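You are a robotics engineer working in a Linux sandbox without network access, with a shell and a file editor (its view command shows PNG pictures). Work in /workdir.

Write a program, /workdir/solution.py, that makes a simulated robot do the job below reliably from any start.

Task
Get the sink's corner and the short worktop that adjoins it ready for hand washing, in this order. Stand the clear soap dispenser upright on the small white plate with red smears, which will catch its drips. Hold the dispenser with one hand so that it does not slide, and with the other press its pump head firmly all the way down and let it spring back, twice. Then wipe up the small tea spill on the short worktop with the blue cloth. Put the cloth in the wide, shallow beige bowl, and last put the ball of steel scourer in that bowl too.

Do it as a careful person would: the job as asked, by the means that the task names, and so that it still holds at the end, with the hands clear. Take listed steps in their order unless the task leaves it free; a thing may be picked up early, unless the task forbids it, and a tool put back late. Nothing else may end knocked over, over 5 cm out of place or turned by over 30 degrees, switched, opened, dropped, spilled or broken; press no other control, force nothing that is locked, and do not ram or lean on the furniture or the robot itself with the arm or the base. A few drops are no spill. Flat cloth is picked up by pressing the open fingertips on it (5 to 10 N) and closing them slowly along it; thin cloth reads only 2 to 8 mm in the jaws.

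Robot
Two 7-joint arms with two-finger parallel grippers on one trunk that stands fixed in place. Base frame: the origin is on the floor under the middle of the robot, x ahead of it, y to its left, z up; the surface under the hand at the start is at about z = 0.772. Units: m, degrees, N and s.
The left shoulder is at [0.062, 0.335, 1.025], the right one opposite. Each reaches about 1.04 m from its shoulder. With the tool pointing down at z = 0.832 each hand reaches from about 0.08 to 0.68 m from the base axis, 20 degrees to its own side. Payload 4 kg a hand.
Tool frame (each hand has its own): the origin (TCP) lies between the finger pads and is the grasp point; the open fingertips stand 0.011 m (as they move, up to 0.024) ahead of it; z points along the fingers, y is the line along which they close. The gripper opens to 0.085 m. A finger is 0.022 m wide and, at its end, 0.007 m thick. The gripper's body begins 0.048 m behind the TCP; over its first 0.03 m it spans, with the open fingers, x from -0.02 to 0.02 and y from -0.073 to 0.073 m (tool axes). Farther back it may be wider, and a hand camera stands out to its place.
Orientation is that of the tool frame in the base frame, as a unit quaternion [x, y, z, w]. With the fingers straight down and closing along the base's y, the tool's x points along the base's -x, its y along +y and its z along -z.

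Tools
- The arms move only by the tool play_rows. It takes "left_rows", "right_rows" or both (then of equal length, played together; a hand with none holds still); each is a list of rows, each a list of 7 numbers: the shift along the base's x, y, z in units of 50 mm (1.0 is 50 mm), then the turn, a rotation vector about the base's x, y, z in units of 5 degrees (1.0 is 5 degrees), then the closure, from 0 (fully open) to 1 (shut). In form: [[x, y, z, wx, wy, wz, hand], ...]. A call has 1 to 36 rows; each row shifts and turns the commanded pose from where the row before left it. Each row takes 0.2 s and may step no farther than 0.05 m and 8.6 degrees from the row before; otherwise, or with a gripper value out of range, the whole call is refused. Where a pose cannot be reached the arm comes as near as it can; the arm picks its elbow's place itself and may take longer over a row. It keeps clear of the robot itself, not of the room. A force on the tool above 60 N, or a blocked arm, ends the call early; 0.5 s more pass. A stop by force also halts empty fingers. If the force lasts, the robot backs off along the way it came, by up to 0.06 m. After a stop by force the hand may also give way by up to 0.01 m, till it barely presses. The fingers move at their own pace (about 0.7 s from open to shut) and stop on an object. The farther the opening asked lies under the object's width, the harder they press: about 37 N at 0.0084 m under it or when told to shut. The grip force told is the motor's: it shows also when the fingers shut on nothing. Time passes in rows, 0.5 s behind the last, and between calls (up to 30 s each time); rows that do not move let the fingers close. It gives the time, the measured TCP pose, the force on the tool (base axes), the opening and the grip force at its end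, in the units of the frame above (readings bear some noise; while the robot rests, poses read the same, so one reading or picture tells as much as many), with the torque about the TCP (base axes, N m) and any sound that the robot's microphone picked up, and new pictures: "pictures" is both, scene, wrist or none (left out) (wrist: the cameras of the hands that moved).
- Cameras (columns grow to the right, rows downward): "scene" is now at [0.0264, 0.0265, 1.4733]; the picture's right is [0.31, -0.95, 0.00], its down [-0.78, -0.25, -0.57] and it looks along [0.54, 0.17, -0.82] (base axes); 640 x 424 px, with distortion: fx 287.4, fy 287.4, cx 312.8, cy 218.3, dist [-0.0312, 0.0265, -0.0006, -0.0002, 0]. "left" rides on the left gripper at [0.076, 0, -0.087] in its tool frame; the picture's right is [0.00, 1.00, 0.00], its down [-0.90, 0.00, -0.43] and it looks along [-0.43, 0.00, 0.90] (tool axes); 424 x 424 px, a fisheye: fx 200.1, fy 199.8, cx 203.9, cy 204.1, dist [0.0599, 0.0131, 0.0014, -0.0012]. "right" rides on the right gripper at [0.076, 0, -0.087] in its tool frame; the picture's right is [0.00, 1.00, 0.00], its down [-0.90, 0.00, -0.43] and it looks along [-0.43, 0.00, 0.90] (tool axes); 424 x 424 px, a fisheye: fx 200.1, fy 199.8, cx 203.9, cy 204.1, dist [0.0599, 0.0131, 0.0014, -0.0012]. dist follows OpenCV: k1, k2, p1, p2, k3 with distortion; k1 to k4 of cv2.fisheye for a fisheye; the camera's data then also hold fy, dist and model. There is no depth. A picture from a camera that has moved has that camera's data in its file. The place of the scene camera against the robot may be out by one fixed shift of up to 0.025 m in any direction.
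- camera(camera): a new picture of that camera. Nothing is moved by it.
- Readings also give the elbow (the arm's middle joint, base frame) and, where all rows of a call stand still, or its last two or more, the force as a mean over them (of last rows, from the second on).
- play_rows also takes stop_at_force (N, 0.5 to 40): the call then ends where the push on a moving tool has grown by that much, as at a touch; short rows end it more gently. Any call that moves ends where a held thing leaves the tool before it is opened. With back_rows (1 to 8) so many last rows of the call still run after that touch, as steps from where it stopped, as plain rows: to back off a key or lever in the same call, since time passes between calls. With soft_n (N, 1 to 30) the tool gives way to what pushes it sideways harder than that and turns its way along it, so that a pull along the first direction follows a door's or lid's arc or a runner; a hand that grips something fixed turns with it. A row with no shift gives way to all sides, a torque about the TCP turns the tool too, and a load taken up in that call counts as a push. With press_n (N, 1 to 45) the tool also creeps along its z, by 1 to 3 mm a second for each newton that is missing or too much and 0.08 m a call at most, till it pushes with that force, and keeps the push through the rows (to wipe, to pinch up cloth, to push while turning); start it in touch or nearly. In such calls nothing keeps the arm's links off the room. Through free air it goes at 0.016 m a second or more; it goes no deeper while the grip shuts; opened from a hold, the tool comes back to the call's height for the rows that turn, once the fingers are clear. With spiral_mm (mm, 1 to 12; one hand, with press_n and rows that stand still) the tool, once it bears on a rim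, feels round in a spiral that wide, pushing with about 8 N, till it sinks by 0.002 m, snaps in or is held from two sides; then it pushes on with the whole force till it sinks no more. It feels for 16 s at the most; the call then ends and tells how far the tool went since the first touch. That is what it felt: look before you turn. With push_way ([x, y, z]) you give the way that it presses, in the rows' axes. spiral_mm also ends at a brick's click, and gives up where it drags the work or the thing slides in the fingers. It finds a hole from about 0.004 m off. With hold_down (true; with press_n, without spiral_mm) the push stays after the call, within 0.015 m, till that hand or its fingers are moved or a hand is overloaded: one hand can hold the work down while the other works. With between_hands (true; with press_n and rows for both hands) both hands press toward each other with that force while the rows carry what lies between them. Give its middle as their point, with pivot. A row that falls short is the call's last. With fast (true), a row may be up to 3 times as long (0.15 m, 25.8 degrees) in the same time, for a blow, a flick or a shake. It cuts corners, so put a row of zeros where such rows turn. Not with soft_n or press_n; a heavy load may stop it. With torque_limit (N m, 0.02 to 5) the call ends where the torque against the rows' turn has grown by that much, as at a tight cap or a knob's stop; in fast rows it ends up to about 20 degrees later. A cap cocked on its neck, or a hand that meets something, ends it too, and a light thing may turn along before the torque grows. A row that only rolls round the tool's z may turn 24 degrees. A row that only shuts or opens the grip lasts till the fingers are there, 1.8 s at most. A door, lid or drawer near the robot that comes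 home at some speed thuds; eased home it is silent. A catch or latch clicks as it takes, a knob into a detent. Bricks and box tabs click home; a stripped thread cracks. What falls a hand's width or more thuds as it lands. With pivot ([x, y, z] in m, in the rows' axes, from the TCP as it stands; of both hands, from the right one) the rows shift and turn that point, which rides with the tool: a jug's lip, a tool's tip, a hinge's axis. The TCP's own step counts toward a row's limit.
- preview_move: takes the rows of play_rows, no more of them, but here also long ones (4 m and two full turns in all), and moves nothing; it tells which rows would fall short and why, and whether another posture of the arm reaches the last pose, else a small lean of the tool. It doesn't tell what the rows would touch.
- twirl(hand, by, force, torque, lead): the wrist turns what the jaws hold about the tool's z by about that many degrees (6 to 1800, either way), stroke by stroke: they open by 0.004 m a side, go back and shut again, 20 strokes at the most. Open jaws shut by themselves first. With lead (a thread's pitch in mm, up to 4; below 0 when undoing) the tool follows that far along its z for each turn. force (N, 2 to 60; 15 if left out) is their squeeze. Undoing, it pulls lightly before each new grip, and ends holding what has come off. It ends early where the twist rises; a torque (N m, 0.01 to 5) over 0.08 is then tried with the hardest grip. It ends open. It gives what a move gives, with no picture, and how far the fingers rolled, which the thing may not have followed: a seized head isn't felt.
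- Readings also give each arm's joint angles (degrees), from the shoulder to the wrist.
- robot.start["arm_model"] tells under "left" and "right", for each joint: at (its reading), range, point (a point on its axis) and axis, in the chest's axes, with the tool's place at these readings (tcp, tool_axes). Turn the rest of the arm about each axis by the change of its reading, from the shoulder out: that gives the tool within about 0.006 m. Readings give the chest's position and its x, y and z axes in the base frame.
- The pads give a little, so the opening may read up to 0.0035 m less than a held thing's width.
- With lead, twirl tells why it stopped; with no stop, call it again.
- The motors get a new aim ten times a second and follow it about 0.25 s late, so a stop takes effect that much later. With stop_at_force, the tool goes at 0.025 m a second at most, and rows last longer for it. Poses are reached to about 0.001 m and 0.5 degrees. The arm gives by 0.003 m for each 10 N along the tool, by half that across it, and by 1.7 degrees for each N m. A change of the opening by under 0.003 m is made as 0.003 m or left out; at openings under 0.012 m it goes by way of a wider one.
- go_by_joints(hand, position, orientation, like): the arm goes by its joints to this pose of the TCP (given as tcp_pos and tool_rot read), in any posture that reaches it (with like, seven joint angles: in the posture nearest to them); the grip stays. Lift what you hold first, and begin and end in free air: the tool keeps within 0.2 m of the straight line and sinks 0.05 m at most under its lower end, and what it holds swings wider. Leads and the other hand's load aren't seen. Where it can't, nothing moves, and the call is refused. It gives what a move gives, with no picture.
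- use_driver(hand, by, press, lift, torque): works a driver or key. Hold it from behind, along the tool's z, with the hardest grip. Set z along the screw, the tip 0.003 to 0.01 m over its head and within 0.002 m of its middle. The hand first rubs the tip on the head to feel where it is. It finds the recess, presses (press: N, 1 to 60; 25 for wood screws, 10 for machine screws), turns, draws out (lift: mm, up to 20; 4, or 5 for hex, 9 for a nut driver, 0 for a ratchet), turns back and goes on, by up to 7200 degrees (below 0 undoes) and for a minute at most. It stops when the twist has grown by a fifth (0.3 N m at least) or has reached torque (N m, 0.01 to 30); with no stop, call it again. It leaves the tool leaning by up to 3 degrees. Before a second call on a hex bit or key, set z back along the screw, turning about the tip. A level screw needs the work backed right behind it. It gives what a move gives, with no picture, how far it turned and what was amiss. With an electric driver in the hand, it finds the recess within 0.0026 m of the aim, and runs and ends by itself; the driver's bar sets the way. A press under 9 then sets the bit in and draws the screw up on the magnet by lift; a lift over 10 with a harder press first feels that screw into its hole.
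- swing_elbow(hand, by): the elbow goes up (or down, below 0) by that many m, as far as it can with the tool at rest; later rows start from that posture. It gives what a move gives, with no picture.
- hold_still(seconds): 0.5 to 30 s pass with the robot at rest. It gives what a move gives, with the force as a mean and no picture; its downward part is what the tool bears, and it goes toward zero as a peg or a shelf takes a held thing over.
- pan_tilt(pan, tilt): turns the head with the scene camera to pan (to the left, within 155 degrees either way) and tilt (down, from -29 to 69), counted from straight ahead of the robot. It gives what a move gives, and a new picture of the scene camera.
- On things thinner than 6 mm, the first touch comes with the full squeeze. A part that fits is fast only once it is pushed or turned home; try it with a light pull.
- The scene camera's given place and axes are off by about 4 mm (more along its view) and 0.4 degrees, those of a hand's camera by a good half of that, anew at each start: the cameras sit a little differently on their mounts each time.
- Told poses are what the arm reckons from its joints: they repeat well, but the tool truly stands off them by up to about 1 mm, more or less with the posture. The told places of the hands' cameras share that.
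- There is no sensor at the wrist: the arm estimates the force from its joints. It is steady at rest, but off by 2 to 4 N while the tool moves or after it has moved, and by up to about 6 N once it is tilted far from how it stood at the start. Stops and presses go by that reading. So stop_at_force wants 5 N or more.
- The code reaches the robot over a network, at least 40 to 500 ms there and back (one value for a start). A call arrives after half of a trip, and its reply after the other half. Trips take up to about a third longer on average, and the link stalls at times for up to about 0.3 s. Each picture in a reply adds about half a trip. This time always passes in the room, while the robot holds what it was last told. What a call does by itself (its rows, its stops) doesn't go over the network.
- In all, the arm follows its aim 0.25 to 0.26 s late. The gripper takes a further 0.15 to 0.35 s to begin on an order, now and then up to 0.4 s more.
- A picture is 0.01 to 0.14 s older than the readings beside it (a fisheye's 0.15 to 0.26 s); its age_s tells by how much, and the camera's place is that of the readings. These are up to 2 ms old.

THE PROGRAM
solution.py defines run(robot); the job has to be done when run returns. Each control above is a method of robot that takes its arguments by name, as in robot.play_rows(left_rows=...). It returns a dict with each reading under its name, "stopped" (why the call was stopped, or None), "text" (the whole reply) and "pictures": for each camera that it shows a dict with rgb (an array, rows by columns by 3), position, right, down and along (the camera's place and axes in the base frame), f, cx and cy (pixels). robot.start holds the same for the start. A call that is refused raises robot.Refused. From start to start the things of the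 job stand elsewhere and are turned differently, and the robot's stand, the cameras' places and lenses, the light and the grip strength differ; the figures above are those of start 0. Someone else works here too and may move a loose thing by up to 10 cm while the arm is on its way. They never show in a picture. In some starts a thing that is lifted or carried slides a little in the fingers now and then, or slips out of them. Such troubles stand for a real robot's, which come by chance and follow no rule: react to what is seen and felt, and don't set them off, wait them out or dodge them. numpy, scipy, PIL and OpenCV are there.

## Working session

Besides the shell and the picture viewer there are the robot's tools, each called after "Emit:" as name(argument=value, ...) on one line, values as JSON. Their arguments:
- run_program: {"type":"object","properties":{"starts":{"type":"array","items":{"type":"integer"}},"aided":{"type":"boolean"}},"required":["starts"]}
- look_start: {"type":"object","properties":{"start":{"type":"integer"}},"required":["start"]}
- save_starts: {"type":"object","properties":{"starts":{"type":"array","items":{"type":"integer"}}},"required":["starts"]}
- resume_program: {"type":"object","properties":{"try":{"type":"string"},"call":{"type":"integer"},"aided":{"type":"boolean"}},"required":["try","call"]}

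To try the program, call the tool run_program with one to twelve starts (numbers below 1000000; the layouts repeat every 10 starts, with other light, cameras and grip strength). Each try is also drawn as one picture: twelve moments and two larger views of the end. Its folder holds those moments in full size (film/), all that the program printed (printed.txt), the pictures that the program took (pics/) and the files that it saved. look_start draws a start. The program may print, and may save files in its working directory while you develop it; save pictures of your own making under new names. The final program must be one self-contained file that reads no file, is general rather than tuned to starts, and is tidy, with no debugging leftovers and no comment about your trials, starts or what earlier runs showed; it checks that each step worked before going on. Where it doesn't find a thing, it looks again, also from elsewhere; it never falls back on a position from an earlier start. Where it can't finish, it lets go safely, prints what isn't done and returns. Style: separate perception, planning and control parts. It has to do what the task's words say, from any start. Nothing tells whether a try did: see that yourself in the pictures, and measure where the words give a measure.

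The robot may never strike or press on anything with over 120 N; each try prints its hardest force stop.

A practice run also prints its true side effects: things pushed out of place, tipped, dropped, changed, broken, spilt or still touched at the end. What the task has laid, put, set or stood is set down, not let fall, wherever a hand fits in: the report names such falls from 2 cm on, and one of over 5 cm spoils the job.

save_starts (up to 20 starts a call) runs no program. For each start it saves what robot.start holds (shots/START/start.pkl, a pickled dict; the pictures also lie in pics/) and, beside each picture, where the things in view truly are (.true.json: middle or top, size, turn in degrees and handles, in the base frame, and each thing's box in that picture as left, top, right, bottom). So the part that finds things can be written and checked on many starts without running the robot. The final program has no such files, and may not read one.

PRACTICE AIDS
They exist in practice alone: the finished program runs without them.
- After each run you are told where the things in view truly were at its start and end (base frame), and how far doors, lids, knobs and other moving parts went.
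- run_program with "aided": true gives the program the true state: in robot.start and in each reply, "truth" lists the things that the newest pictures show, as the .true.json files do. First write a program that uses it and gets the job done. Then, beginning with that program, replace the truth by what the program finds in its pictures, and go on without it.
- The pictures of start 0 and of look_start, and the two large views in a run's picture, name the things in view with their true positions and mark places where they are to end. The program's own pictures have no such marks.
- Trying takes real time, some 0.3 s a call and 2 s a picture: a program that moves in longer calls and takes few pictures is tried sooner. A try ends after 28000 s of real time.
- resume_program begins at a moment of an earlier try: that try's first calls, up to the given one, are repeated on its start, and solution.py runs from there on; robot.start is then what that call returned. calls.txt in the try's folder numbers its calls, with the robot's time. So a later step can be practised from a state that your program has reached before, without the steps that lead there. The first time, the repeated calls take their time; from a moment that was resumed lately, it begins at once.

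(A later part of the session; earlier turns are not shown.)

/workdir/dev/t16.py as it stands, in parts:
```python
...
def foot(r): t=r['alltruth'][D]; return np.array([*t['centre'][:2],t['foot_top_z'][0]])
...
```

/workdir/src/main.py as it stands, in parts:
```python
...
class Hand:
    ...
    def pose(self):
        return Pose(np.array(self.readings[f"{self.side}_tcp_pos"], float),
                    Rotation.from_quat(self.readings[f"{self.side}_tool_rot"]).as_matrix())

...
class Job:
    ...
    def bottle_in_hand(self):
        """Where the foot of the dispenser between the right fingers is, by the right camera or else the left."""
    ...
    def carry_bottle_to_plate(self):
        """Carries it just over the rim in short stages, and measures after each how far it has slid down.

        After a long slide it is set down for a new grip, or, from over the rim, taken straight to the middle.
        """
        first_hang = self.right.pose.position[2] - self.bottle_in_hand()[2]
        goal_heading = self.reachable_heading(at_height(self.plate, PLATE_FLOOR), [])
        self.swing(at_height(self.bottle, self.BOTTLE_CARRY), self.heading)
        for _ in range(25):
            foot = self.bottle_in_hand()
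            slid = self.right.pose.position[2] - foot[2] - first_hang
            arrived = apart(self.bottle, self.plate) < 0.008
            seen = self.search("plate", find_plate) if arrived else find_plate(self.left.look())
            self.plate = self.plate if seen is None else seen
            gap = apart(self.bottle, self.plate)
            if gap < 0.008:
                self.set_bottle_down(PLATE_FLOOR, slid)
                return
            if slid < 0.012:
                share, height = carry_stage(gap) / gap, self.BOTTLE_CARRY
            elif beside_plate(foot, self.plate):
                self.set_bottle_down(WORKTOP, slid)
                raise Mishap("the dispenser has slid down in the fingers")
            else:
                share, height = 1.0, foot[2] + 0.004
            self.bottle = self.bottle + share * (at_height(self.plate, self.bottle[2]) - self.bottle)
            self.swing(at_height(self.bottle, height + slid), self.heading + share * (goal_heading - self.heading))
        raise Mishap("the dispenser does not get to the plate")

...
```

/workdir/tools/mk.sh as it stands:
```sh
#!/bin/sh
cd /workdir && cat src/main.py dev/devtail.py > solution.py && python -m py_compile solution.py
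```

Emit:
run_program(starts=[3100,3101,3102,3103,3104,3105,3106,3107,3108,3109])

```text
start 3100: the program ran to its end; ended at 59 s after 44 calls; force stops 0; side effects: none; picture: runs/029_start3100/film.png
truly, at the start (base frame, m): clear soap dispenser middle [0.627, -0.197, 0.972], turned 77.0 degrees; side plate middle [0.447, -0.08, 0.91], turned -90.0 degrees; soap pump middle [0.634, -0.195, 1.056], slid to -0.0 (shut 0.0, open 0.009); blue scouring cloth middle [0.594, 0.129, 0.912], its own corners [[0.539, 0.162, 0.901], [0.561, 0.072, 0.901], [0.639, 0.106, 0.931], [0.639, 0.192, 0.901]], 94% lying open; pasta bowl middle [0.37, 0.408, 0.922], turned -170.0 degrees; steel scourer middle [0.697, 0.202, 0.912], turned -26.0 degrees; cold tap middle [0.705, -0.764, 1.154], turned to 0.0 degrees (shut 0.0, open 90.0)
truly, at the end (base frame, m): clear soap dispenser middle [0.447, -0.08, 0.978], turned 119.0 degrees; side plate middle [0.447, -0.08, 0.91], turned -90.0 degrees; soap pump middle [0.451, -0.073, 1.062], slid to -0.0 (shut 0.0, open 0.009); blue scouring cloth middle [0.594, 0.129, 0.912], its own corners [[0.539, 0.162, 0.901], [0.561, 0.072, 0.901], [0.639, 0.106, 0.931], [0.639, 0.192, 0.901]], 94% lying open; pasta bowl middle [0.37, 0.408, 0.922], turned -170.0 degrees; steel scourer middle [0.697, 0.202, 0.912], turned -26.0 degrees; creased paper towel middle [0.729, -0.287, 0.932], its own corners [[0.725, -0.225, 0.9], [0.762, -0.316, 0.9], [0.781, -0.339, 0.961], [0.711, -0.247, 0.973]], 29% lying open; yellow sponge middle [0.782, -0.388, 0.911]
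truly, parts that move: soap pump slides from 0 (shut) to 9 (open) mm: -0 at the start, -0 to -0 on the way, -0 at the end; cold tap turns from 0 (shut) to 90 (open) degrees: 0 at the start, 0 to 0 on the way, 0 at the end
slip at gap 0.088
stood
t 58.8 pics 21 calls 44

start 3101: the program ran to its end; ended at 108 s after 89 calls; force stops 0; side effects: none; picture: runs/029_start3101/film.png
truly, at the start (base frame, m): clear soap dispenser middle [0.511, -0.206, 0.972], turned 128.0 degrees; side plate middle [0.447, -0.03, 0.91], turned -90.0 degrees; soap pump middle [0.514, -0.199, 1.056], slid to -0.0 (shut 0.0, open 0.009); blue scouring cloth middle [0.594, 0.179, 0.912], its own corners [[0.539, 0.212, 0.901], [0.561, 0.122, 0.901], [0.639, 0.156, 0.931], [0.639, 0.242, 0.901]], 94% lying open; pasta bowl middle [0.336, 0.471, 0.922], turned 180.0 degrees; steel scourer middle [0.735, 0.08, 0.912], turned -45.0 degrees
truly, at the end (base frame, m): clear soap dispenser middle [0.445, -0.031, 0.978], turned 139.0 degrees; side plate middle [0.449, -0.03, 0.91], turned -92.0 degrees; soap pump middle [0.447, -0.023, 1.062], slid to -0.0 (shut 0.0, open 0.009); blue scouring cloth middle [0.594, 0.179, 0.912], its own corners [[0.539, 0.212, 0.901], [0.561, 0.122, 0.901], [0.639, 0.156, 0.931], [0.639, 0.242, 0.901]], 94% lying open; pasta bowl middle [0.336, 0.471, 0.922], turned 180.0 degrees; steel scourer middle [0.735, 0.08, 0.912], turned -45.0 degrees; creased paper towel middle [0.729, -0.237, 0.932], its own corners [[0.725, -0.175, 0.9], [0.762, -0.266, 0.9], [0.781, -0.289, 0.961], [0.711, -0.197, 0.973]], 29% lying open; yellow sponge middle [0.782, -0.338, 0.911]
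truly, parts that move: soap pump slides from 0 (shut) to 9 (open) mm: -0 at the start, -0 to -0 on the way, -0 at the end; hot tap turns from 0 (shut) to 90 (open) degrees: 0 at the start, 0 to 0 on the way, 0 at the end; cold tap turns from 0 (shut) to 90 (open) degrees: 0 at the start, 0 to 0 on the way, 0 at the end
slip at gap 0.121
the right hand does not reach [ 0.46 -0.06  0.98]
stood
t 107.3 pics 40 calls 89

start 3102: the program ran to its end; ended at 50 s after 41 calls; force stops 0; side effects: none; picture: runs/029_start3102/film.png
truly, at the start (base frame, m): clear soap dispenser middle [0.658, -0.276, 0.972], turned 113.0 degrees; side plate middle [0.447, -0.08, 0.91], turned -90.0 degrees; soap pump middle [0.663, -0.27, 1.056], slid to -0.0 (shut 0.0, open 0.009); blue scouring cloth middle [0.594, 0.129, 0.912], its own corners [[0.539, 0.162, 0.901], [0.561, 0.072, 0.901], [0.639, 0.106, 0.931], [0.639, 0.192, 0.901]], 94% lying open; pasta bowl middle [0.374, 0.413, 0.922], turned -46.0 degrees; steel scourer middle [0.775, 0.059, 0.912], turned -130.0 degrees; hot tap middle [0.705, -0.623, 1.15], turned to 0.0 degrees (shut 0.0, open 90.0); cold tap middle [0.705, -0.764, 1.154], turned to 0.0 degrees (shut 0.0, open 90.0)
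truly, at the end (base frame, m): clear soap dispenser middle [0.444, -0.082, 0.978], turned 157.0 degrees; side plate middle [0.447, -0.08, 0.91], turned -90.0 degrees; soap pump middle [0.443, -0.075, 1.062], slid to -0.0 (shut 0.0, open 0.009); blue scouring cloth middle [0.594, 0.129, 0.912], its own corners [[0.539, 0.162, 0.901], [0.561, 0.072, 0.901], [0.639, 0.106, 0.931], [0.639, 0.192, 0.901]], 94% lying open; pasta bowl middle [0.374, 0.413, 0.922], turned -46.0 degrees; steel scourer middle [0.775, 0.059, 0.912], turned -130.0 degrees; creased paper towel middle [0.729, -0.287, 0.932], its own corners [[0.725, -0.225, 0.9], [0.762, -0.316, 0.9], [0.781, -0.339, 0.961], [0.711, -0.247, 0.973]], 29% lying open; yellow sponge middle [0.782, -0.388, 0.911]
truly, parts that move: soap pump slides from 0 (shut) to 9 (open) mm: -0 at the start, -0 to -0 on the way, -0 at the end; hot tap turns from 0 (shut) to 90 (open) degrees: 0 at the start, 0 to 0 on the way, 0 at the end; cold tap turns from 0 (shut) to 90 (open) degrees: 0 at the start, 0 to 0 on the way, 0 at the end
slip at gap 0.122
stood
t 50.1 pics 19 calls 41

start 3103: the program ran to its end; ended at 65 s after 62 calls; force stops 0; side effects: none; picture: runs/029_start3103/film.png
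truly, at the start (base frame, m): clear soap dispenser middle [0.529, -0.293, 0.972], turned -172.0 degrees; side plate middle [0.397, -0.08, 0.91], turned -90.0 degrees; soap pump middle [0.525, -0.287, 1.056], slid to -0.0 (shut 0.0, open 0.009); blue scouring cloth middle [0.544, 0.129, 0.912], its own corners [[0.489, 0.162, 0.901], [0.511, 0.072, 0.901], [0.589, 0.106, 0.931], [0.589, 0.192, 0.901]], 94% lying open; pasta bowl middle [0.409, 0.386, 0.922], turned 111.0 degrees; steel scourer middle [0.731, 0.018, 0.912], turned -82.0 degrees
truly, at the end (base frame, m): clear soap dispenser middle [0.4, -0.086, 0.978], turned -142.0 degrees; side plate middle [0.398, -0.08, 0.91], turned -90.0 degrees; soap pump middle [0.393, -0.082, 1.062], slid to -0.0 (shut 0.0, open 0.009); blue scouring cloth middle [0.544, 0.129, 0.912], its own corners [[0.489, 0.162, 0.901], [0.511, 0.072, 0.901], [0.589, 0.106, 0.931], [0.589, 0.192, 0.901]], 94% lying open; pasta bowl middle [0.409, 0.386, 0.922], turned 111.0 degrees; steel scourer middle [0.731, 0.018, 0.912], turned -82.0 degrees; creased paper towel middle [0.679, -0.287, 0.932], its own corners [[0.675, -0.225, 0.9], [0.712, -0.316, 0.9], [0.731, -0.339, 0.961], [0.661, -0.247, 0.973]], 29% lying open; yellow sponge middle [0.732, -0.388, 0.911]; coffee pot middle [0.69, 0.39, 1.0], turned -120.0 degrees
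truly, parts that move: soap pump slides from 0 (shut) to 9 (open) mm: -0 at the start, -0 to -0 on the way, -0 at the end; hot tap turns from 0 (shut) to 90 (open) degrees: 0 at the start, 0 to 0 on the way, 0 at the end; cold tap turns from 0 (shut) to 90 (open) degrees: 0 at the start, 0 to 0 on the way, 0 at the end
slip at gap 0.109
stood
t 64.7 pics 27 calls 62

start 3104: the program ran to its end; ended at 69 s after 71 calls; force stops 0; side effects: none; picture: runs/029_start3104/film.png
truly, at the start (base frame, m): clear soap dispenser middle [0.538, -0.257, 0.972], turned -12.0 degrees; side plate middle [0.447, -0.08, 0.91], turned -90.0 degrees; soap pump middle [0.54, -0.265, 1.056], slid to -0.0 (shut 0.0, open 0.009); blue scouring cloth middle [0.594, 0.129, 0.912], its own corners [[0.539, 0.162, 0.901], [0.561, 0.072, 0.901], [0.639, 0.106, 0.931], [0.639, 0.192, 0.901]], 94% lying open; pasta bowl middle [0.381, 0.406, 0.922], turned -33.0 degrees; steel scourer middle [0.752, 0.07, 0.912], turned 139.0 degrees
truly, at the end (base frame, m): clear soap dispenser middle [0.446, -0.086, 0.978], turned 8.0 degrees; side plate middle [0.447, -0.08, 0.91], turned -90.0 degrees; soap pump middle [0.45, -0.092, 1.062], slid to -0.0 (shut 0.0, open 0.009); blue scouring cloth middle [0.594, 0.129, 0.912], its own corners [[0.539, 0.162, 0.901], [0.561, 0.072, 0.901], [0.639, 0.106, 0.931], [0.639, 0.192, 0.901]], 94% lying open; pasta bowl middle [0.381, 0.406, 0.922], turned -33.0 degrees; steel scourer middle [0.752, 0.07, 0.912], turned 139.0 degrees; hot tap middle [0.705, -0.623, 1.15], turned to 0.0 degrees (shut 0.0, open 90.0); creased paper towel middle [0.729, -0.287, 0.932], its own corners [[0.725, -0.225, 0.9], [0.762, -0.316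, 0.9], [0.781, -0.339, 0.961], [0.711, -0.247, 0.973]], 29% lying open; yellow sponge middle [0.782, -0.388, 0.911]
truly, parts that move: soap pump slides from 0 (shut) to 9 (open) mm: -0 at the start, -0 to -0 on the way, -0 at the end; hot tap turns from 0 (shut) to 90 (open) degrees: 0 at the start, 0 to 0 on the way, 0 at the end; swivel spout turns from 0 (shut) to 80 (open) degrees: 0 at the start, 0 to 0 on the way, 0 at the end; cold tap turns from 0 (shut) to 90 (open) degrees: 0 at the start, 0 to 0 on the way, 0 at the end
slip at gap 0.144
the dispenser has slid down in the fingers
stood
t 68.8 pics 33 calls 71

start 3105: the program ran to its end; ended at 40 s after 44 calls; force stops 0; side effects: none; picture: runs/029_start3105/film.png
truly, at the start (base frame, m): clear soap dispenser middle [0.639, -0.245, 0.972], turned 150.0 degrees; side plate middle [0.447, -0.13, 0.91], turned -90.0 degrees; soap pump middle [0.64, -0.237, 1.056], slid to -0.0 (shut 0.0, open 0.009); blue scouring cloth middle [0.594, 0.079, 0.912], its own corners [[0.539, 0.112, 0.901], [0.561, 0.022, 0.901], [0.639, 0.056, 0.931], [0.639, 0.142, 0.901]], 94% lying open; pasta bowl middle [0.353, 0.32, 0.922], turned 176.0 degrees; steel scourer middle [0.685, -0.041, 0.912], turned -109.0 degrees
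truly, at the end (base frame, m): clear soap dispenser middle [0.446, -0.133, 0.978], turned -168.0 degrees; side plate middle [0.447, -0.13, 0.91], turned -90.0 degrees; soap pump middle [0.442, -0.127, 1.062], slid to -0.0 (shut 0.0, open 0.009); blue scouring cloth middle [0.594, 0.079, 0.912], its own corners [[0.539, 0.112, 0.901], [0.561, 0.022, 0.901], [0.639, 0.056, 0.931], [0.639, 0.142, 0.901]], 94% lying open; pasta bowl middle [0.353, 0.32, 0.922], turned 176.0 degrees; steel scourer middle [0.685, -0.041, 0.912], turned -109.0 degrees; creased paper towel middle [0.729, -0.337, 0.932], its own corners [[0.725, -0.275, 0.9], [0.762, -0.366, 0.9], [0.781, -0.389, 0.961], [0.711, -0.297, 0.973]], 29% lying open; yellow sponge middle [0.782, -0.438, 0.911]; coffee pot middle [0.74, 0.34, 1.0], turned -120.0 degrees
truly, parts that move: soap pump slides from 0 (shut) to 9 (open) mm: -0 at the start, -0 to -0 on the way, -0 at the end; hot tap turns from 0 (shut) to 90 (open) degrees: 0 at the start, 0 to 0 on the way, 0 at the end; swivel spout turns from 0 (shut) to 80 (open) degrees: 0 at the start, 0 to 0 on the way, 0 at the end
slip at gap 0.101
stood
t 40.2 pics 21 calls 44

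start 3106: the program ran to its end; ended at 71 s after 74 calls; force stops 0; side effects: none; picture: runs/029_start3106/film.png
truly, at the start (base frame, m): clear soap dispenser middle [0.428, -0.216, 0.972], turned -81.0 degrees; side plate middle [0.447, -0.03, 0.91], turned -90.0 degrees; soap pump middle [0.422, -0.221, 1.056], slid to -0.0 (shut 0.0, open 0.009); blue scouring cloth middle [0.594, 0.179, 0.912], its own corners [[0.539, 0.212, 0.901], [0.561, 0.122, 0.901], [0.639, 0.156, 0.931], [0.639, 0.242, 0.901]], 94% lying open; pasta bowl middle [0.351, 0.397, 0.922], turned -14.0 degrees; steel scourer middle [0.705, 0.065, 0.912], turned 34.0 degrees
truly, at the end (base frame, m): clear soap dispenser middle [0.447, -0.018, 0.978], turned -84.0 degrees; side plate middle [0.449, -0.015, 0.91], turned -89.0 degrees; soap pump middle [0.44, -0.022, 1.062], slid to -0.0 (shut 0.0, open 0.009); blue scouring cloth middle [0.594, 0.179, 0.912], its own corners [[0.539, 0.212, 0.901], [0.561, 0.122, 0.901], [0.639, 0.156, 0.931], [0.639, 0.242, 0.901]], 94% lying open; pasta bowl middle [0.351, 0.397, 0.922], turned -14.0 degrees; steel scourer middle [0.705, 0.065, 0.912], turned 34.0 degrees; creased paper towel middle [0.729, -0.237, 0.932], its own corners [[0.725, -0.175, 0.9], [0.762, -0.266, 0.9], [0.781, -0.289, 0.961], [0.711, -0.197, 0.973]], 29% lying open; yellow sponge middle [0.782, -0.338, 0.911]
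truly, parts that move: soap pump slides from 0 (shut) to 9 (open) mm: -0 at the start, -0 to -0 on the way, -0 at the end; hot tap turns from 0 (shut) to 90 (open) degrees: 0 at the start, 0 to 0 on the way, 0 at the end; swivel spout turns from 0 (shut) to 80 (open) degrees: 0 at the start, 0 to 0 on the way, 0 at the end; cold tap turns from 0 (shut) to 90 (open) degrees: 0 at the start, 0 to 0 on the way, 0 at the end
slip at gap 0.132
the dispenser has slid down in the fingers
stood
t 70.6 pics 35 calls 74

start 3107: the program ran to its end; ended at 67 s after 71 calls; force stops 0; side effects: none; picture: runs/029_start3107/film.png
truly, at the start (base frame, m): clear soap dispenser middle [0.524, -0.19, 0.972], turned -105.0 degrees; side plate middle [0.447, -0.03, 0.91], turned -90.0 degrees; soap pump middle [0.516, -0.192, 1.056], slid to -0.0 (shut 0.0, open 0.009); blue scouring cloth middle [0.594, 0.179, 0.912], its own corners [[0.539, 0.212, 0.901], [0.561, 0.122, 0.901], [0.639, 0.156, 0.931], [0.639, 0.242, 0.901]], 94% lying open; pasta bowl middle [0.376, 0.433, 0.922], turned -127.0 degrees; steel scourer middle [0.741, 0.174, 0.912], turned 169.0 degrees
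truly, at the end (base frame, m): clear soap dispenser middle [0.449, -0.026, 0.978], turned -95.0 degrees; side plate middle [0.447, -0.03, 0.91], turned -90.0 degrees; soap pump middle [0.442, -0.029, 1.062], slid to -0.0 (shut 0.0, open 0.009); blue scouring cloth middle [0.594, 0.179, 0.912], its own corners [[0.539, 0.212, 0.901], [0.561, 0.122, 0.901], [0.639, 0.156, 0.931], [0.639, 0.242, 0.901]], 94% lying open; pasta bowl middle [0.376, 0.433, 0.922], turned -127.0 degrees; steel scourer middle [0.741, 0.174, 0.912], turned 169.0 degrees; creased paper towel middle [0.729, -0.237, 0.932], its own corners [[0.725, -0.175, 0.9], [0.762, -0.266, 0.9], [0.781, -0.289, 0.961], [0.711, -0.197, 0.973]], 29% lying open; yellow sponge middle [0.782, -0.338, 0.911]
truly, parts that move: soap pump slides from 0 (shut) to 9 (open) mm: -0 at the start, -0 to -0 on the way, -0 at the end; hot tap turns from 0 (shut) to 90 (open) degrees: 0 at the start, 0 to 0 on the way, 0 at the end; swivel spout turns from 0 (shut) to 80 (open) degrees: 0 at the start, 0 to 0 on the way, 0 at the end; cold tap turns from 0 (shut) to 90 (open) degrees: 0 at the start, 0 to 0 on the way, 0 at the end
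the dispenser has slid down in the fingers
slip at gap 0.083
stood
t 66.9 pics 31 calls 71

start 3108: the program ran to its end; ended at 74 s after 71 calls; force stops 0; side effects: none; picture: runs/029_start3108/film.png
truly, at the start (base frame, m): clear soap dispenser middle [0.498, -0.193, 0.972], turned -25.0 degrees; side plate middle [0.447, -0.03, 0.91], turned -90.0 degrees; soap pump middle [0.498, -0.201, 1.056], slid to -0.0 (shut 0.0, open 0.009); blue scouring cloth middle [0.594, 0.179, 0.912], its own corners [[0.539, 0.212, 0.901], [0.561, 0.122, 0.901], [0.639, 0.156, 0.931], [0.639, 0.242, 0.901]], 94% lying open; pasta bowl middle [0.371, 0.422, 0.922], turned -175.0 degrees; steel scourer middle [0.774, 0.016, 0.912], turned 96.0 degrees
truly, at the end (base frame, m): clear soap dispenser middle [0.446, -0.024, 0.978], turned -15.0 degrees; side plate middle [0.447, -0.03, 0.91], turned -90.0 degrees; soap pump middle [0.447, -0.032, 1.062], slid to -0.0 (shut 0.0, open 0.009); blue scouring cloth middle [0.594, 0.179, 0.912], its own corners [[0.539, 0.212, 0.901], [0.561, 0.122, 0.901], [0.639, 0.156, 0.931], [0.639, 0.242, 0.901]], 94% lying open; pasta bowl middle [0.371, 0.422, 0.922], turned -175.0 degrees; steel scourer middle [0.774, 0.016, 0.912], turned 96.0 degrees; hot tap middle [0.705, -0.573, 1.15], turned to 0.0 degrees (shut 0.0, open 90.0); creased paper towel middle [0.729, -0.237, 0.932], its own corners [[0.725, -0.175, 0.9], [0.762, -0.266, 0.9], [0.781, -0.289, 0.961], [0.711, -0.197, 0.973]], 29% lying open; yellow sponge middle [0.782, -0.338, 0.911]
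truly, parts that move: soap pump slides from 0 (shut) to 9 (open) mm: -0 at the start, -0 to -0 on the way, -0 at the end; hot tap turns from 0 (shut) to 90 (open) degrees: 0 at the start, 0 to 0 on the way, 0 at the end; cold tap turns from 0 (shut) to 90 (open) degrees: 0 at the start, 0 to 0 on the way, 0 at the end
slip at gap 0.137
the dispenser has slid down in the fingers
stood
t 73.5 pics 33 calls 71

start 3109: the program ran to its end; ended at 52 s after 44 calls; force stops 0; side effects: none; picture: runs/029_start3109/film.png
truly, at the start (base frame, m): clear soap dispenser middle [0.586, -0.261, 0.972], turned -162.0 degrees; side plate middle [0.447, -0.08, 0.91], turned -90.0 degrees; soap pump middle [0.581, -0.256, 1.056], slid to -0.0 (shut 0.0, open 0.009); blue scouring cloth middle [0.594, 0.129, 0.912], its own corners [[0.539, 0.162, 0.901], [0.561, 0.072, 0.901], [0.639, 0.106, 0.931], [0.639, 0.192, 0.901]], 94% lying open; pasta bowl middle [0.398, 0.391, 0.922], turned -5.0 degrees; steel scourer middle [0.773, 0.112, 0.912], turned 121.0 degrees
truly, at the end (base frame, m): clear soap dispenser middle [0.448, -0.088, 0.978], turned -134.0 degrees; side plate middle [0.447, -0.08, 0.91], turned -90.0 degrees; soap pump middle [0.44, -0.085, 1.062], slid to -0.0 (shut 0.0, open 0.009); blue scouring cloth middle [0.594, 0.129, 0.912], its own corners [[0.539, 0.162, 0.901], [0.561, 0.072, 0.901], [0.639, 0.106, 0.931], [0.639, 0.192, 0.901]], 94% lying open; pasta bowl middle [0.398, 0.391, 0.922], turned -5.0 degrees; steel scourer middle [0.773, 0.112, 0.912], turned 121.0 degrees; creased paper towel middle [0.729, -0.287, 0.932], its own corners [[0.725, -0.225, 0.9], [0.762, -0.316, 0.9], [0.781, -0.339, 0.961], [0.711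, -0.247, 0.973]], 29% lying open; yellow sponge middle [0.782, -0.388, 0.911]
truly, parts that move: soap pump slides from 0 (shut) to 9 (open) mm: -0 at the start, -0 to -0 on the way, -0 at the end; hot tap turns from 0 (shut) to 90 (open) degrees: 0 at the start, 0 to 0 on the way, 0 at the end; swivel spout turns from 0 (shut) to 80 (open) degrees: 0 at the start, 0 to 0 on the way, 0 at the end; cold tap turns from 0 (shut) to 90 (open) degrees: 0 at the start, 0 to 0 on the way, 0 at the end
slip at gap 0.087
stood
t 51.6 pics 21 calls 44
```

```bash
cd /workdir && for r in runs/029_start3101 runs/029_start3103; do echo "#### $r"; awk '/== carry_bottle/{on=1} on{print; n++} n>62{exit}' $r/log.txt | grep -v " pic \|find_plate" | sed -e 's/ q \[[^]]*\]//' | cut -c1-150 | tail -n +6; done; cat runs/029_start3101/printed.txt
```

```text
#### runs/029_start3101
  26.9 c22   find_bottle_in_hand [ 0.4968 -0.1674  0.9282]
  29.5 c24    R 3  [0.4885, -0.1419, 0.9955] w 0.0634 F [-1.5, -3.4, -1.4] 
  31.0 c25    R 1  [0.4887, -0.1423, 0.9955] w 0.0673 F [-1.2, -4.1, 1.0] 
  33.1 c26    R 1  [0.4888, -0.142, 0.9957] w 0.0648 F [-1.4, -3.7, 0.5] 
  34.4 c27    R 2  [0.4837, -0.1317, 0.9965] w 0.0648 F [-1.1, -3.4, 1.7] 
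  34.4 c28   find_bottle_in_hand None
  37.5 c30    L 7  [0.4834, -0.0564, 1.1285] w 0.0853 F [-1.9, -0.7, -0.5] 
  37.5 c31   find_bottle_in_hand [ 0.4749 -0.1436  0.9294]
  40.2 c33    R 4  [0.4723, -0.0974, 0.9974] w 0.0648 F [0.5, -2.6, 0.9] 
  40.2 c34   find_bottle_in_hand [ 0.4751 -0.0933  0.9445]
  42.9 c36    R 4  [0.4621, -0.0633, 0.9883] w 0.0634 F [1.9, -5.5, 15.5] 
  44.2 c37    R 2  [0.4608, -0.0628, 0.9881] w 0.0634 F [4.4, -3.8, 27.0] 
  45.4 c38    R 2  [0.4606, -0.0632, 0.9878] w 0.0634 F [3.6, -3.2, 37.2] 
  45.4 c38 !! MISHAP carry_bottle_to_plate the right hand does not reach [ 0.46 -0.06  0.98]
  45.4 c38 !! MISHAP stand_dispenser the right hand does not reach [ 0.46 -0.06  0.98]
  45.4 c38 == back_off
  48.4 c39    L 7  [0.4403, 0.1398, 1.1807] w 0.0853 F [-0.9, 0.9, 0.8] 
  51.5 c40    R 11  [0.5094, -0.1962, 0.9813] w 0.0634 F [-1.2, 3.5, 22.7] 
  52.7 c41    R 2  [0.5124, -0.2055, 0.9811] w 0.0634 F [-0.5, 0.5, 8.9] 
  53.9 c42    R 2  [0.513, -0.2031, 0.9846] w 0.0634 F [0.3, -2.8, 0.2] 
  55.8 c43    R 12 {'stop_at_force': 8} [0.5125, -0.2025, 0.9811] w 0.0634 F [0.9, -3.5, 3.1] stopped in row 5 (right hand): the force on the tool cha
  57.2 c44    R 1  [0.5125, -0.2025, 0.981] w 0.0853 F [0.4, -3.7, 2.2] 
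  59.5 c45    R 7  [0.4939, -0.3097, 1.0006] w 0.0853 F [0.5, -2.5, 1.1] 
  61.1 c46    R 4  [0.4941, -0.3099, 1.1183] w 0.0853 F [0.6, -3.3, 0.4] 
  62.9 c47    R 5  [0.4603, -0.4201, 1.1404] w 0.0853 F [-1.0, -4.1, -0.5] 
  62.9 c47 == stand_dispenser
  62.9 c48 == reach_round_bottle
  62.9 c49   find_bottle [ 0.512  -0.2025  0.9   ]
  62.9 c49   nozzle 66.0 0.26 -> 66.0 False
  66.7 c51    R 4  [0.4889, -0.3339, 1.0957] w 0.0853 F [1.3, -2.1, 1.7] 
  66.7 c52   find_bottle [ 0.5125 -0.202   0.9   ]
  66.7 c52   nozzle 117.0 0.18 -> 66.0 False
  68.7 c53    R 3  [0.4859, -0.3534, 1.0189] w 0.0853 F [0.9, -2.2, 0.4] 
  68.7 c54   find_bottle [ 0.513  -0.2005  0.9   ]
  68.7 c54   nozzle 255.0 0.17 -> 66.0 False
  71.0 c55    R 4  [0.4997, -0.274, 0.9753] w 0.0853 F [-2.1, -2.5, -0.1] 
  71.0 c56   find_bottle [ 0.5125 -0.1985  0.9   ]
  71.0 c56   nozzle 258.0 0.11 -> 66.0 False
#### runs/029_start3103
  24.6 c22   find_bottle_in_hand [ 0.4732 -0.206   0.9344]
  27.0 c24    R 4  [0.4569, -0.1713, 0.9946] w 0.064 F [0.8, 0.5, -1.3] 
  28.6 c25    R 1  [0.4571, -0.1716, 0.9947] w 0.068 F [2.5, -1.0, 0.6] 
  30.5 c26    R 1  [0.4572, -0.1717, 0.9948] w 0.0653 F [3.4, -1.5, 0.7] 
  31.4 c27    R 1  [0.4572, -0.1717, 0.9948] w 0.0653 F [3.3, -1.5, 0.8] 
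  31.4 c28   find_bottle_in_hand None
  34.5 c30    L 8  [0.4567, -0.0964, 1.1293] w 0.0851 F [-0.3, 0.9, -0.4] 
  34.5 c31   find_bottle_in_hand [ 0.4552 -0.1821  0.9305]
  37.0 c33    R 4  [0.4374, -0.1408, 0.9994] w 0.0653 F [4.2, -0.8, 0.2] 
  37.0 c34   find_bottle_in_hand None
  38.8 c36    L 2  [0.4373, -0.0641, 1.1289] w 0.0851 F [0.8, 0.5, -0.1] 
  38.8 c37   find_bottle_in_hand [ 0.4392 -0.1532  0.9283]
  41.1 c39    R 4  [0.4189, -0.1117, 1.0059] w 0.0653 F [2.5, -2.6, -2.5] 
  41.1 c40   find_bottle_in_hand None
  42.9 c42    L 2  [0.42, -0.0358, 1.1278] w 0.0851 F [0.2, 0.1, 0.5] 
  42.9 c43   find_bottle_in_hand [ 0.4179 -0.1206  0.9406]
  45.3 c45    R 4  [0.3992, -0.0771, 0.9999] w 0.0653 F [3.6, -3.7, -2.9] 
  45.3 c46   find_bottle_in_hand None
  47.2 c48    L 3  [0.4004, -0.001, 1.1283] w 0.0851 F [-0.8, 0.3, 0.8] 
  47.2 c49   find_bottle_in_hand [ 0.4025 -0.0895  0.9298]
  49.3 c50    L 5  [0.4394, 0.1396, 1.1802] w 0.0851 F [-1.3, -0.7, 1.4] 
  51.3 c52    R 4  [0.3978, -0.0755, 0.9853] w 0.0644 F [2.7, 0.2, 9.3] 
  52.5 c53    R 2  [0.3964, -0.0748, 0.9839] w 0.0637 F [-1.0, 1.8, 15.4] 
  53.6 c54    R 2  [0.3998, -0.0765, 0.9825] w 0.0634 F [-3.6, 3.4, 20.8] 
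  55.8 c55    R 16 {'stop_at_force': 8} [0.3986, -0.0746, 0.9809] w 0.0634 F [1.9, -0.2, 2.3] stopped in row 7 (right hand): the force on the tool cha
  57.4 c56    R 1  [0.3986, -0.0754, 0.9808] w 0.0851 F [2.3, -0.4, 1.3] 
  57.4 c57   find_bottle_in_hand [ 0.4009 -0.0883  0.9079]
  57.4 c59   find_bottle_in_hand [ 0.4009 -0.0883  0.9079]
  57.4 c59 == back_off
  60.8 c60    R 7  [0.4206, -0.1814, 1.0] w 0.0851 F [1.0, -1.5, 1.0] 
  62.4 c61    R 4  [0.4209, -0.1812, 1.1194] w 0.0851 F [2.1, 1.0, -2.5] 
slip at gap 0.121
the right hand does not reach [ 0.46 -0.06  0.98]
stood
t 107.3 pics 40 calls 89
```

```bash
cd /workdir && python - <<'E'
s=open('src/main.py').read()
def rep(a,b):
    global s
    assert s.count(a)==1,a
    s=s.replace(a,b)
rep('''        first_hang = self.right.pose.position[2] - self.bottle_in_hand()[2]
''','''        first_hang, slid = self.right.pose.position[2] - self.bottle_in_hand()[2], 0.0
''')
rep('''            slid = self.right.pose.position[2] - foot[2] - first_hang
''','''            slid = max(slid, self.right.pose.position[2] - foot[2] - first_hang)
''')
open('src/main.py','w').write(s)
E
diff src/main_v4.py src/main.py; cp src/main.py src/main_v5.py; cp src/main.py solution.py
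```

```text
206c206,209
< HEAD_FRONT = [arc(0.0064, 0.1537, (-30, 0, 30)), arc(0.0098, 0.1603, (-45, -15, 15, 45))]
---
> COLLAR_RING = arc(0.0078, 0.1416, range(-60, 61, 30))
> NECK_FOOT = arc(0.0064, 0.1537, (-30, 0, 30))
> HEAD_FRONT = arc(0.0098, 0.1603, (-45, -15, 15, 45))
> HEAD_BACK = arc(0.009, 0.1628, range(120, 241, 30))
213,214c216,219
< BOTTLE_IN_HAND = Outline(flanks=[[flank(SHOULDER, 5), TUBE], [COLLAR, STEM]], arcs=[[COLLAR_FOOT], [COLLAR_TOP]])
< PUMP_HEAD = Outline(flanks=[[NECK]], arcs=[[part] for part in HEAD_FRONT])
---
> BOTTLE_IN_HAND = Outline(
>     flanks=[[flank(SHOULDER, 3), COLLAR, STEM]],
>     arcs=[[COLLAR_FOOT], [COLLAR_TOP, COLLAR_RING], [HEAD_FRONT, HEAD_BACK]])
> PUMP_HEAD = Outline(flanks=[[NECK]], arcs=[[NECK_FOOT], [HEAD_FRONT]])
236,237c241,242
<     foot, score = BOTTLE_IN_HAND.fit(view, expected, 0.008, below=0.040, above=0.008)
<     return foot if score > 0.12 else None
---
>     foot, score = BOTTLE_IN_HAND.fit(view, expected, 0.008, below=0.046, above=0.008)
>     return foot if score > 0.15 else None
855c860
<         first_hang = self.right.pose.position[2] - self.bottle_in_hand()[2]
---
>         first_hang, slid = self.right.pose.position[2] - self.bottle_in_hand()[2], 0.0
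860c865
<             slid = self.right.pose.position[2] - foot[2] - first_hang
---
>             slid = max(slid, self.right.pose.position[2] - foot[2] - first_hang)
```

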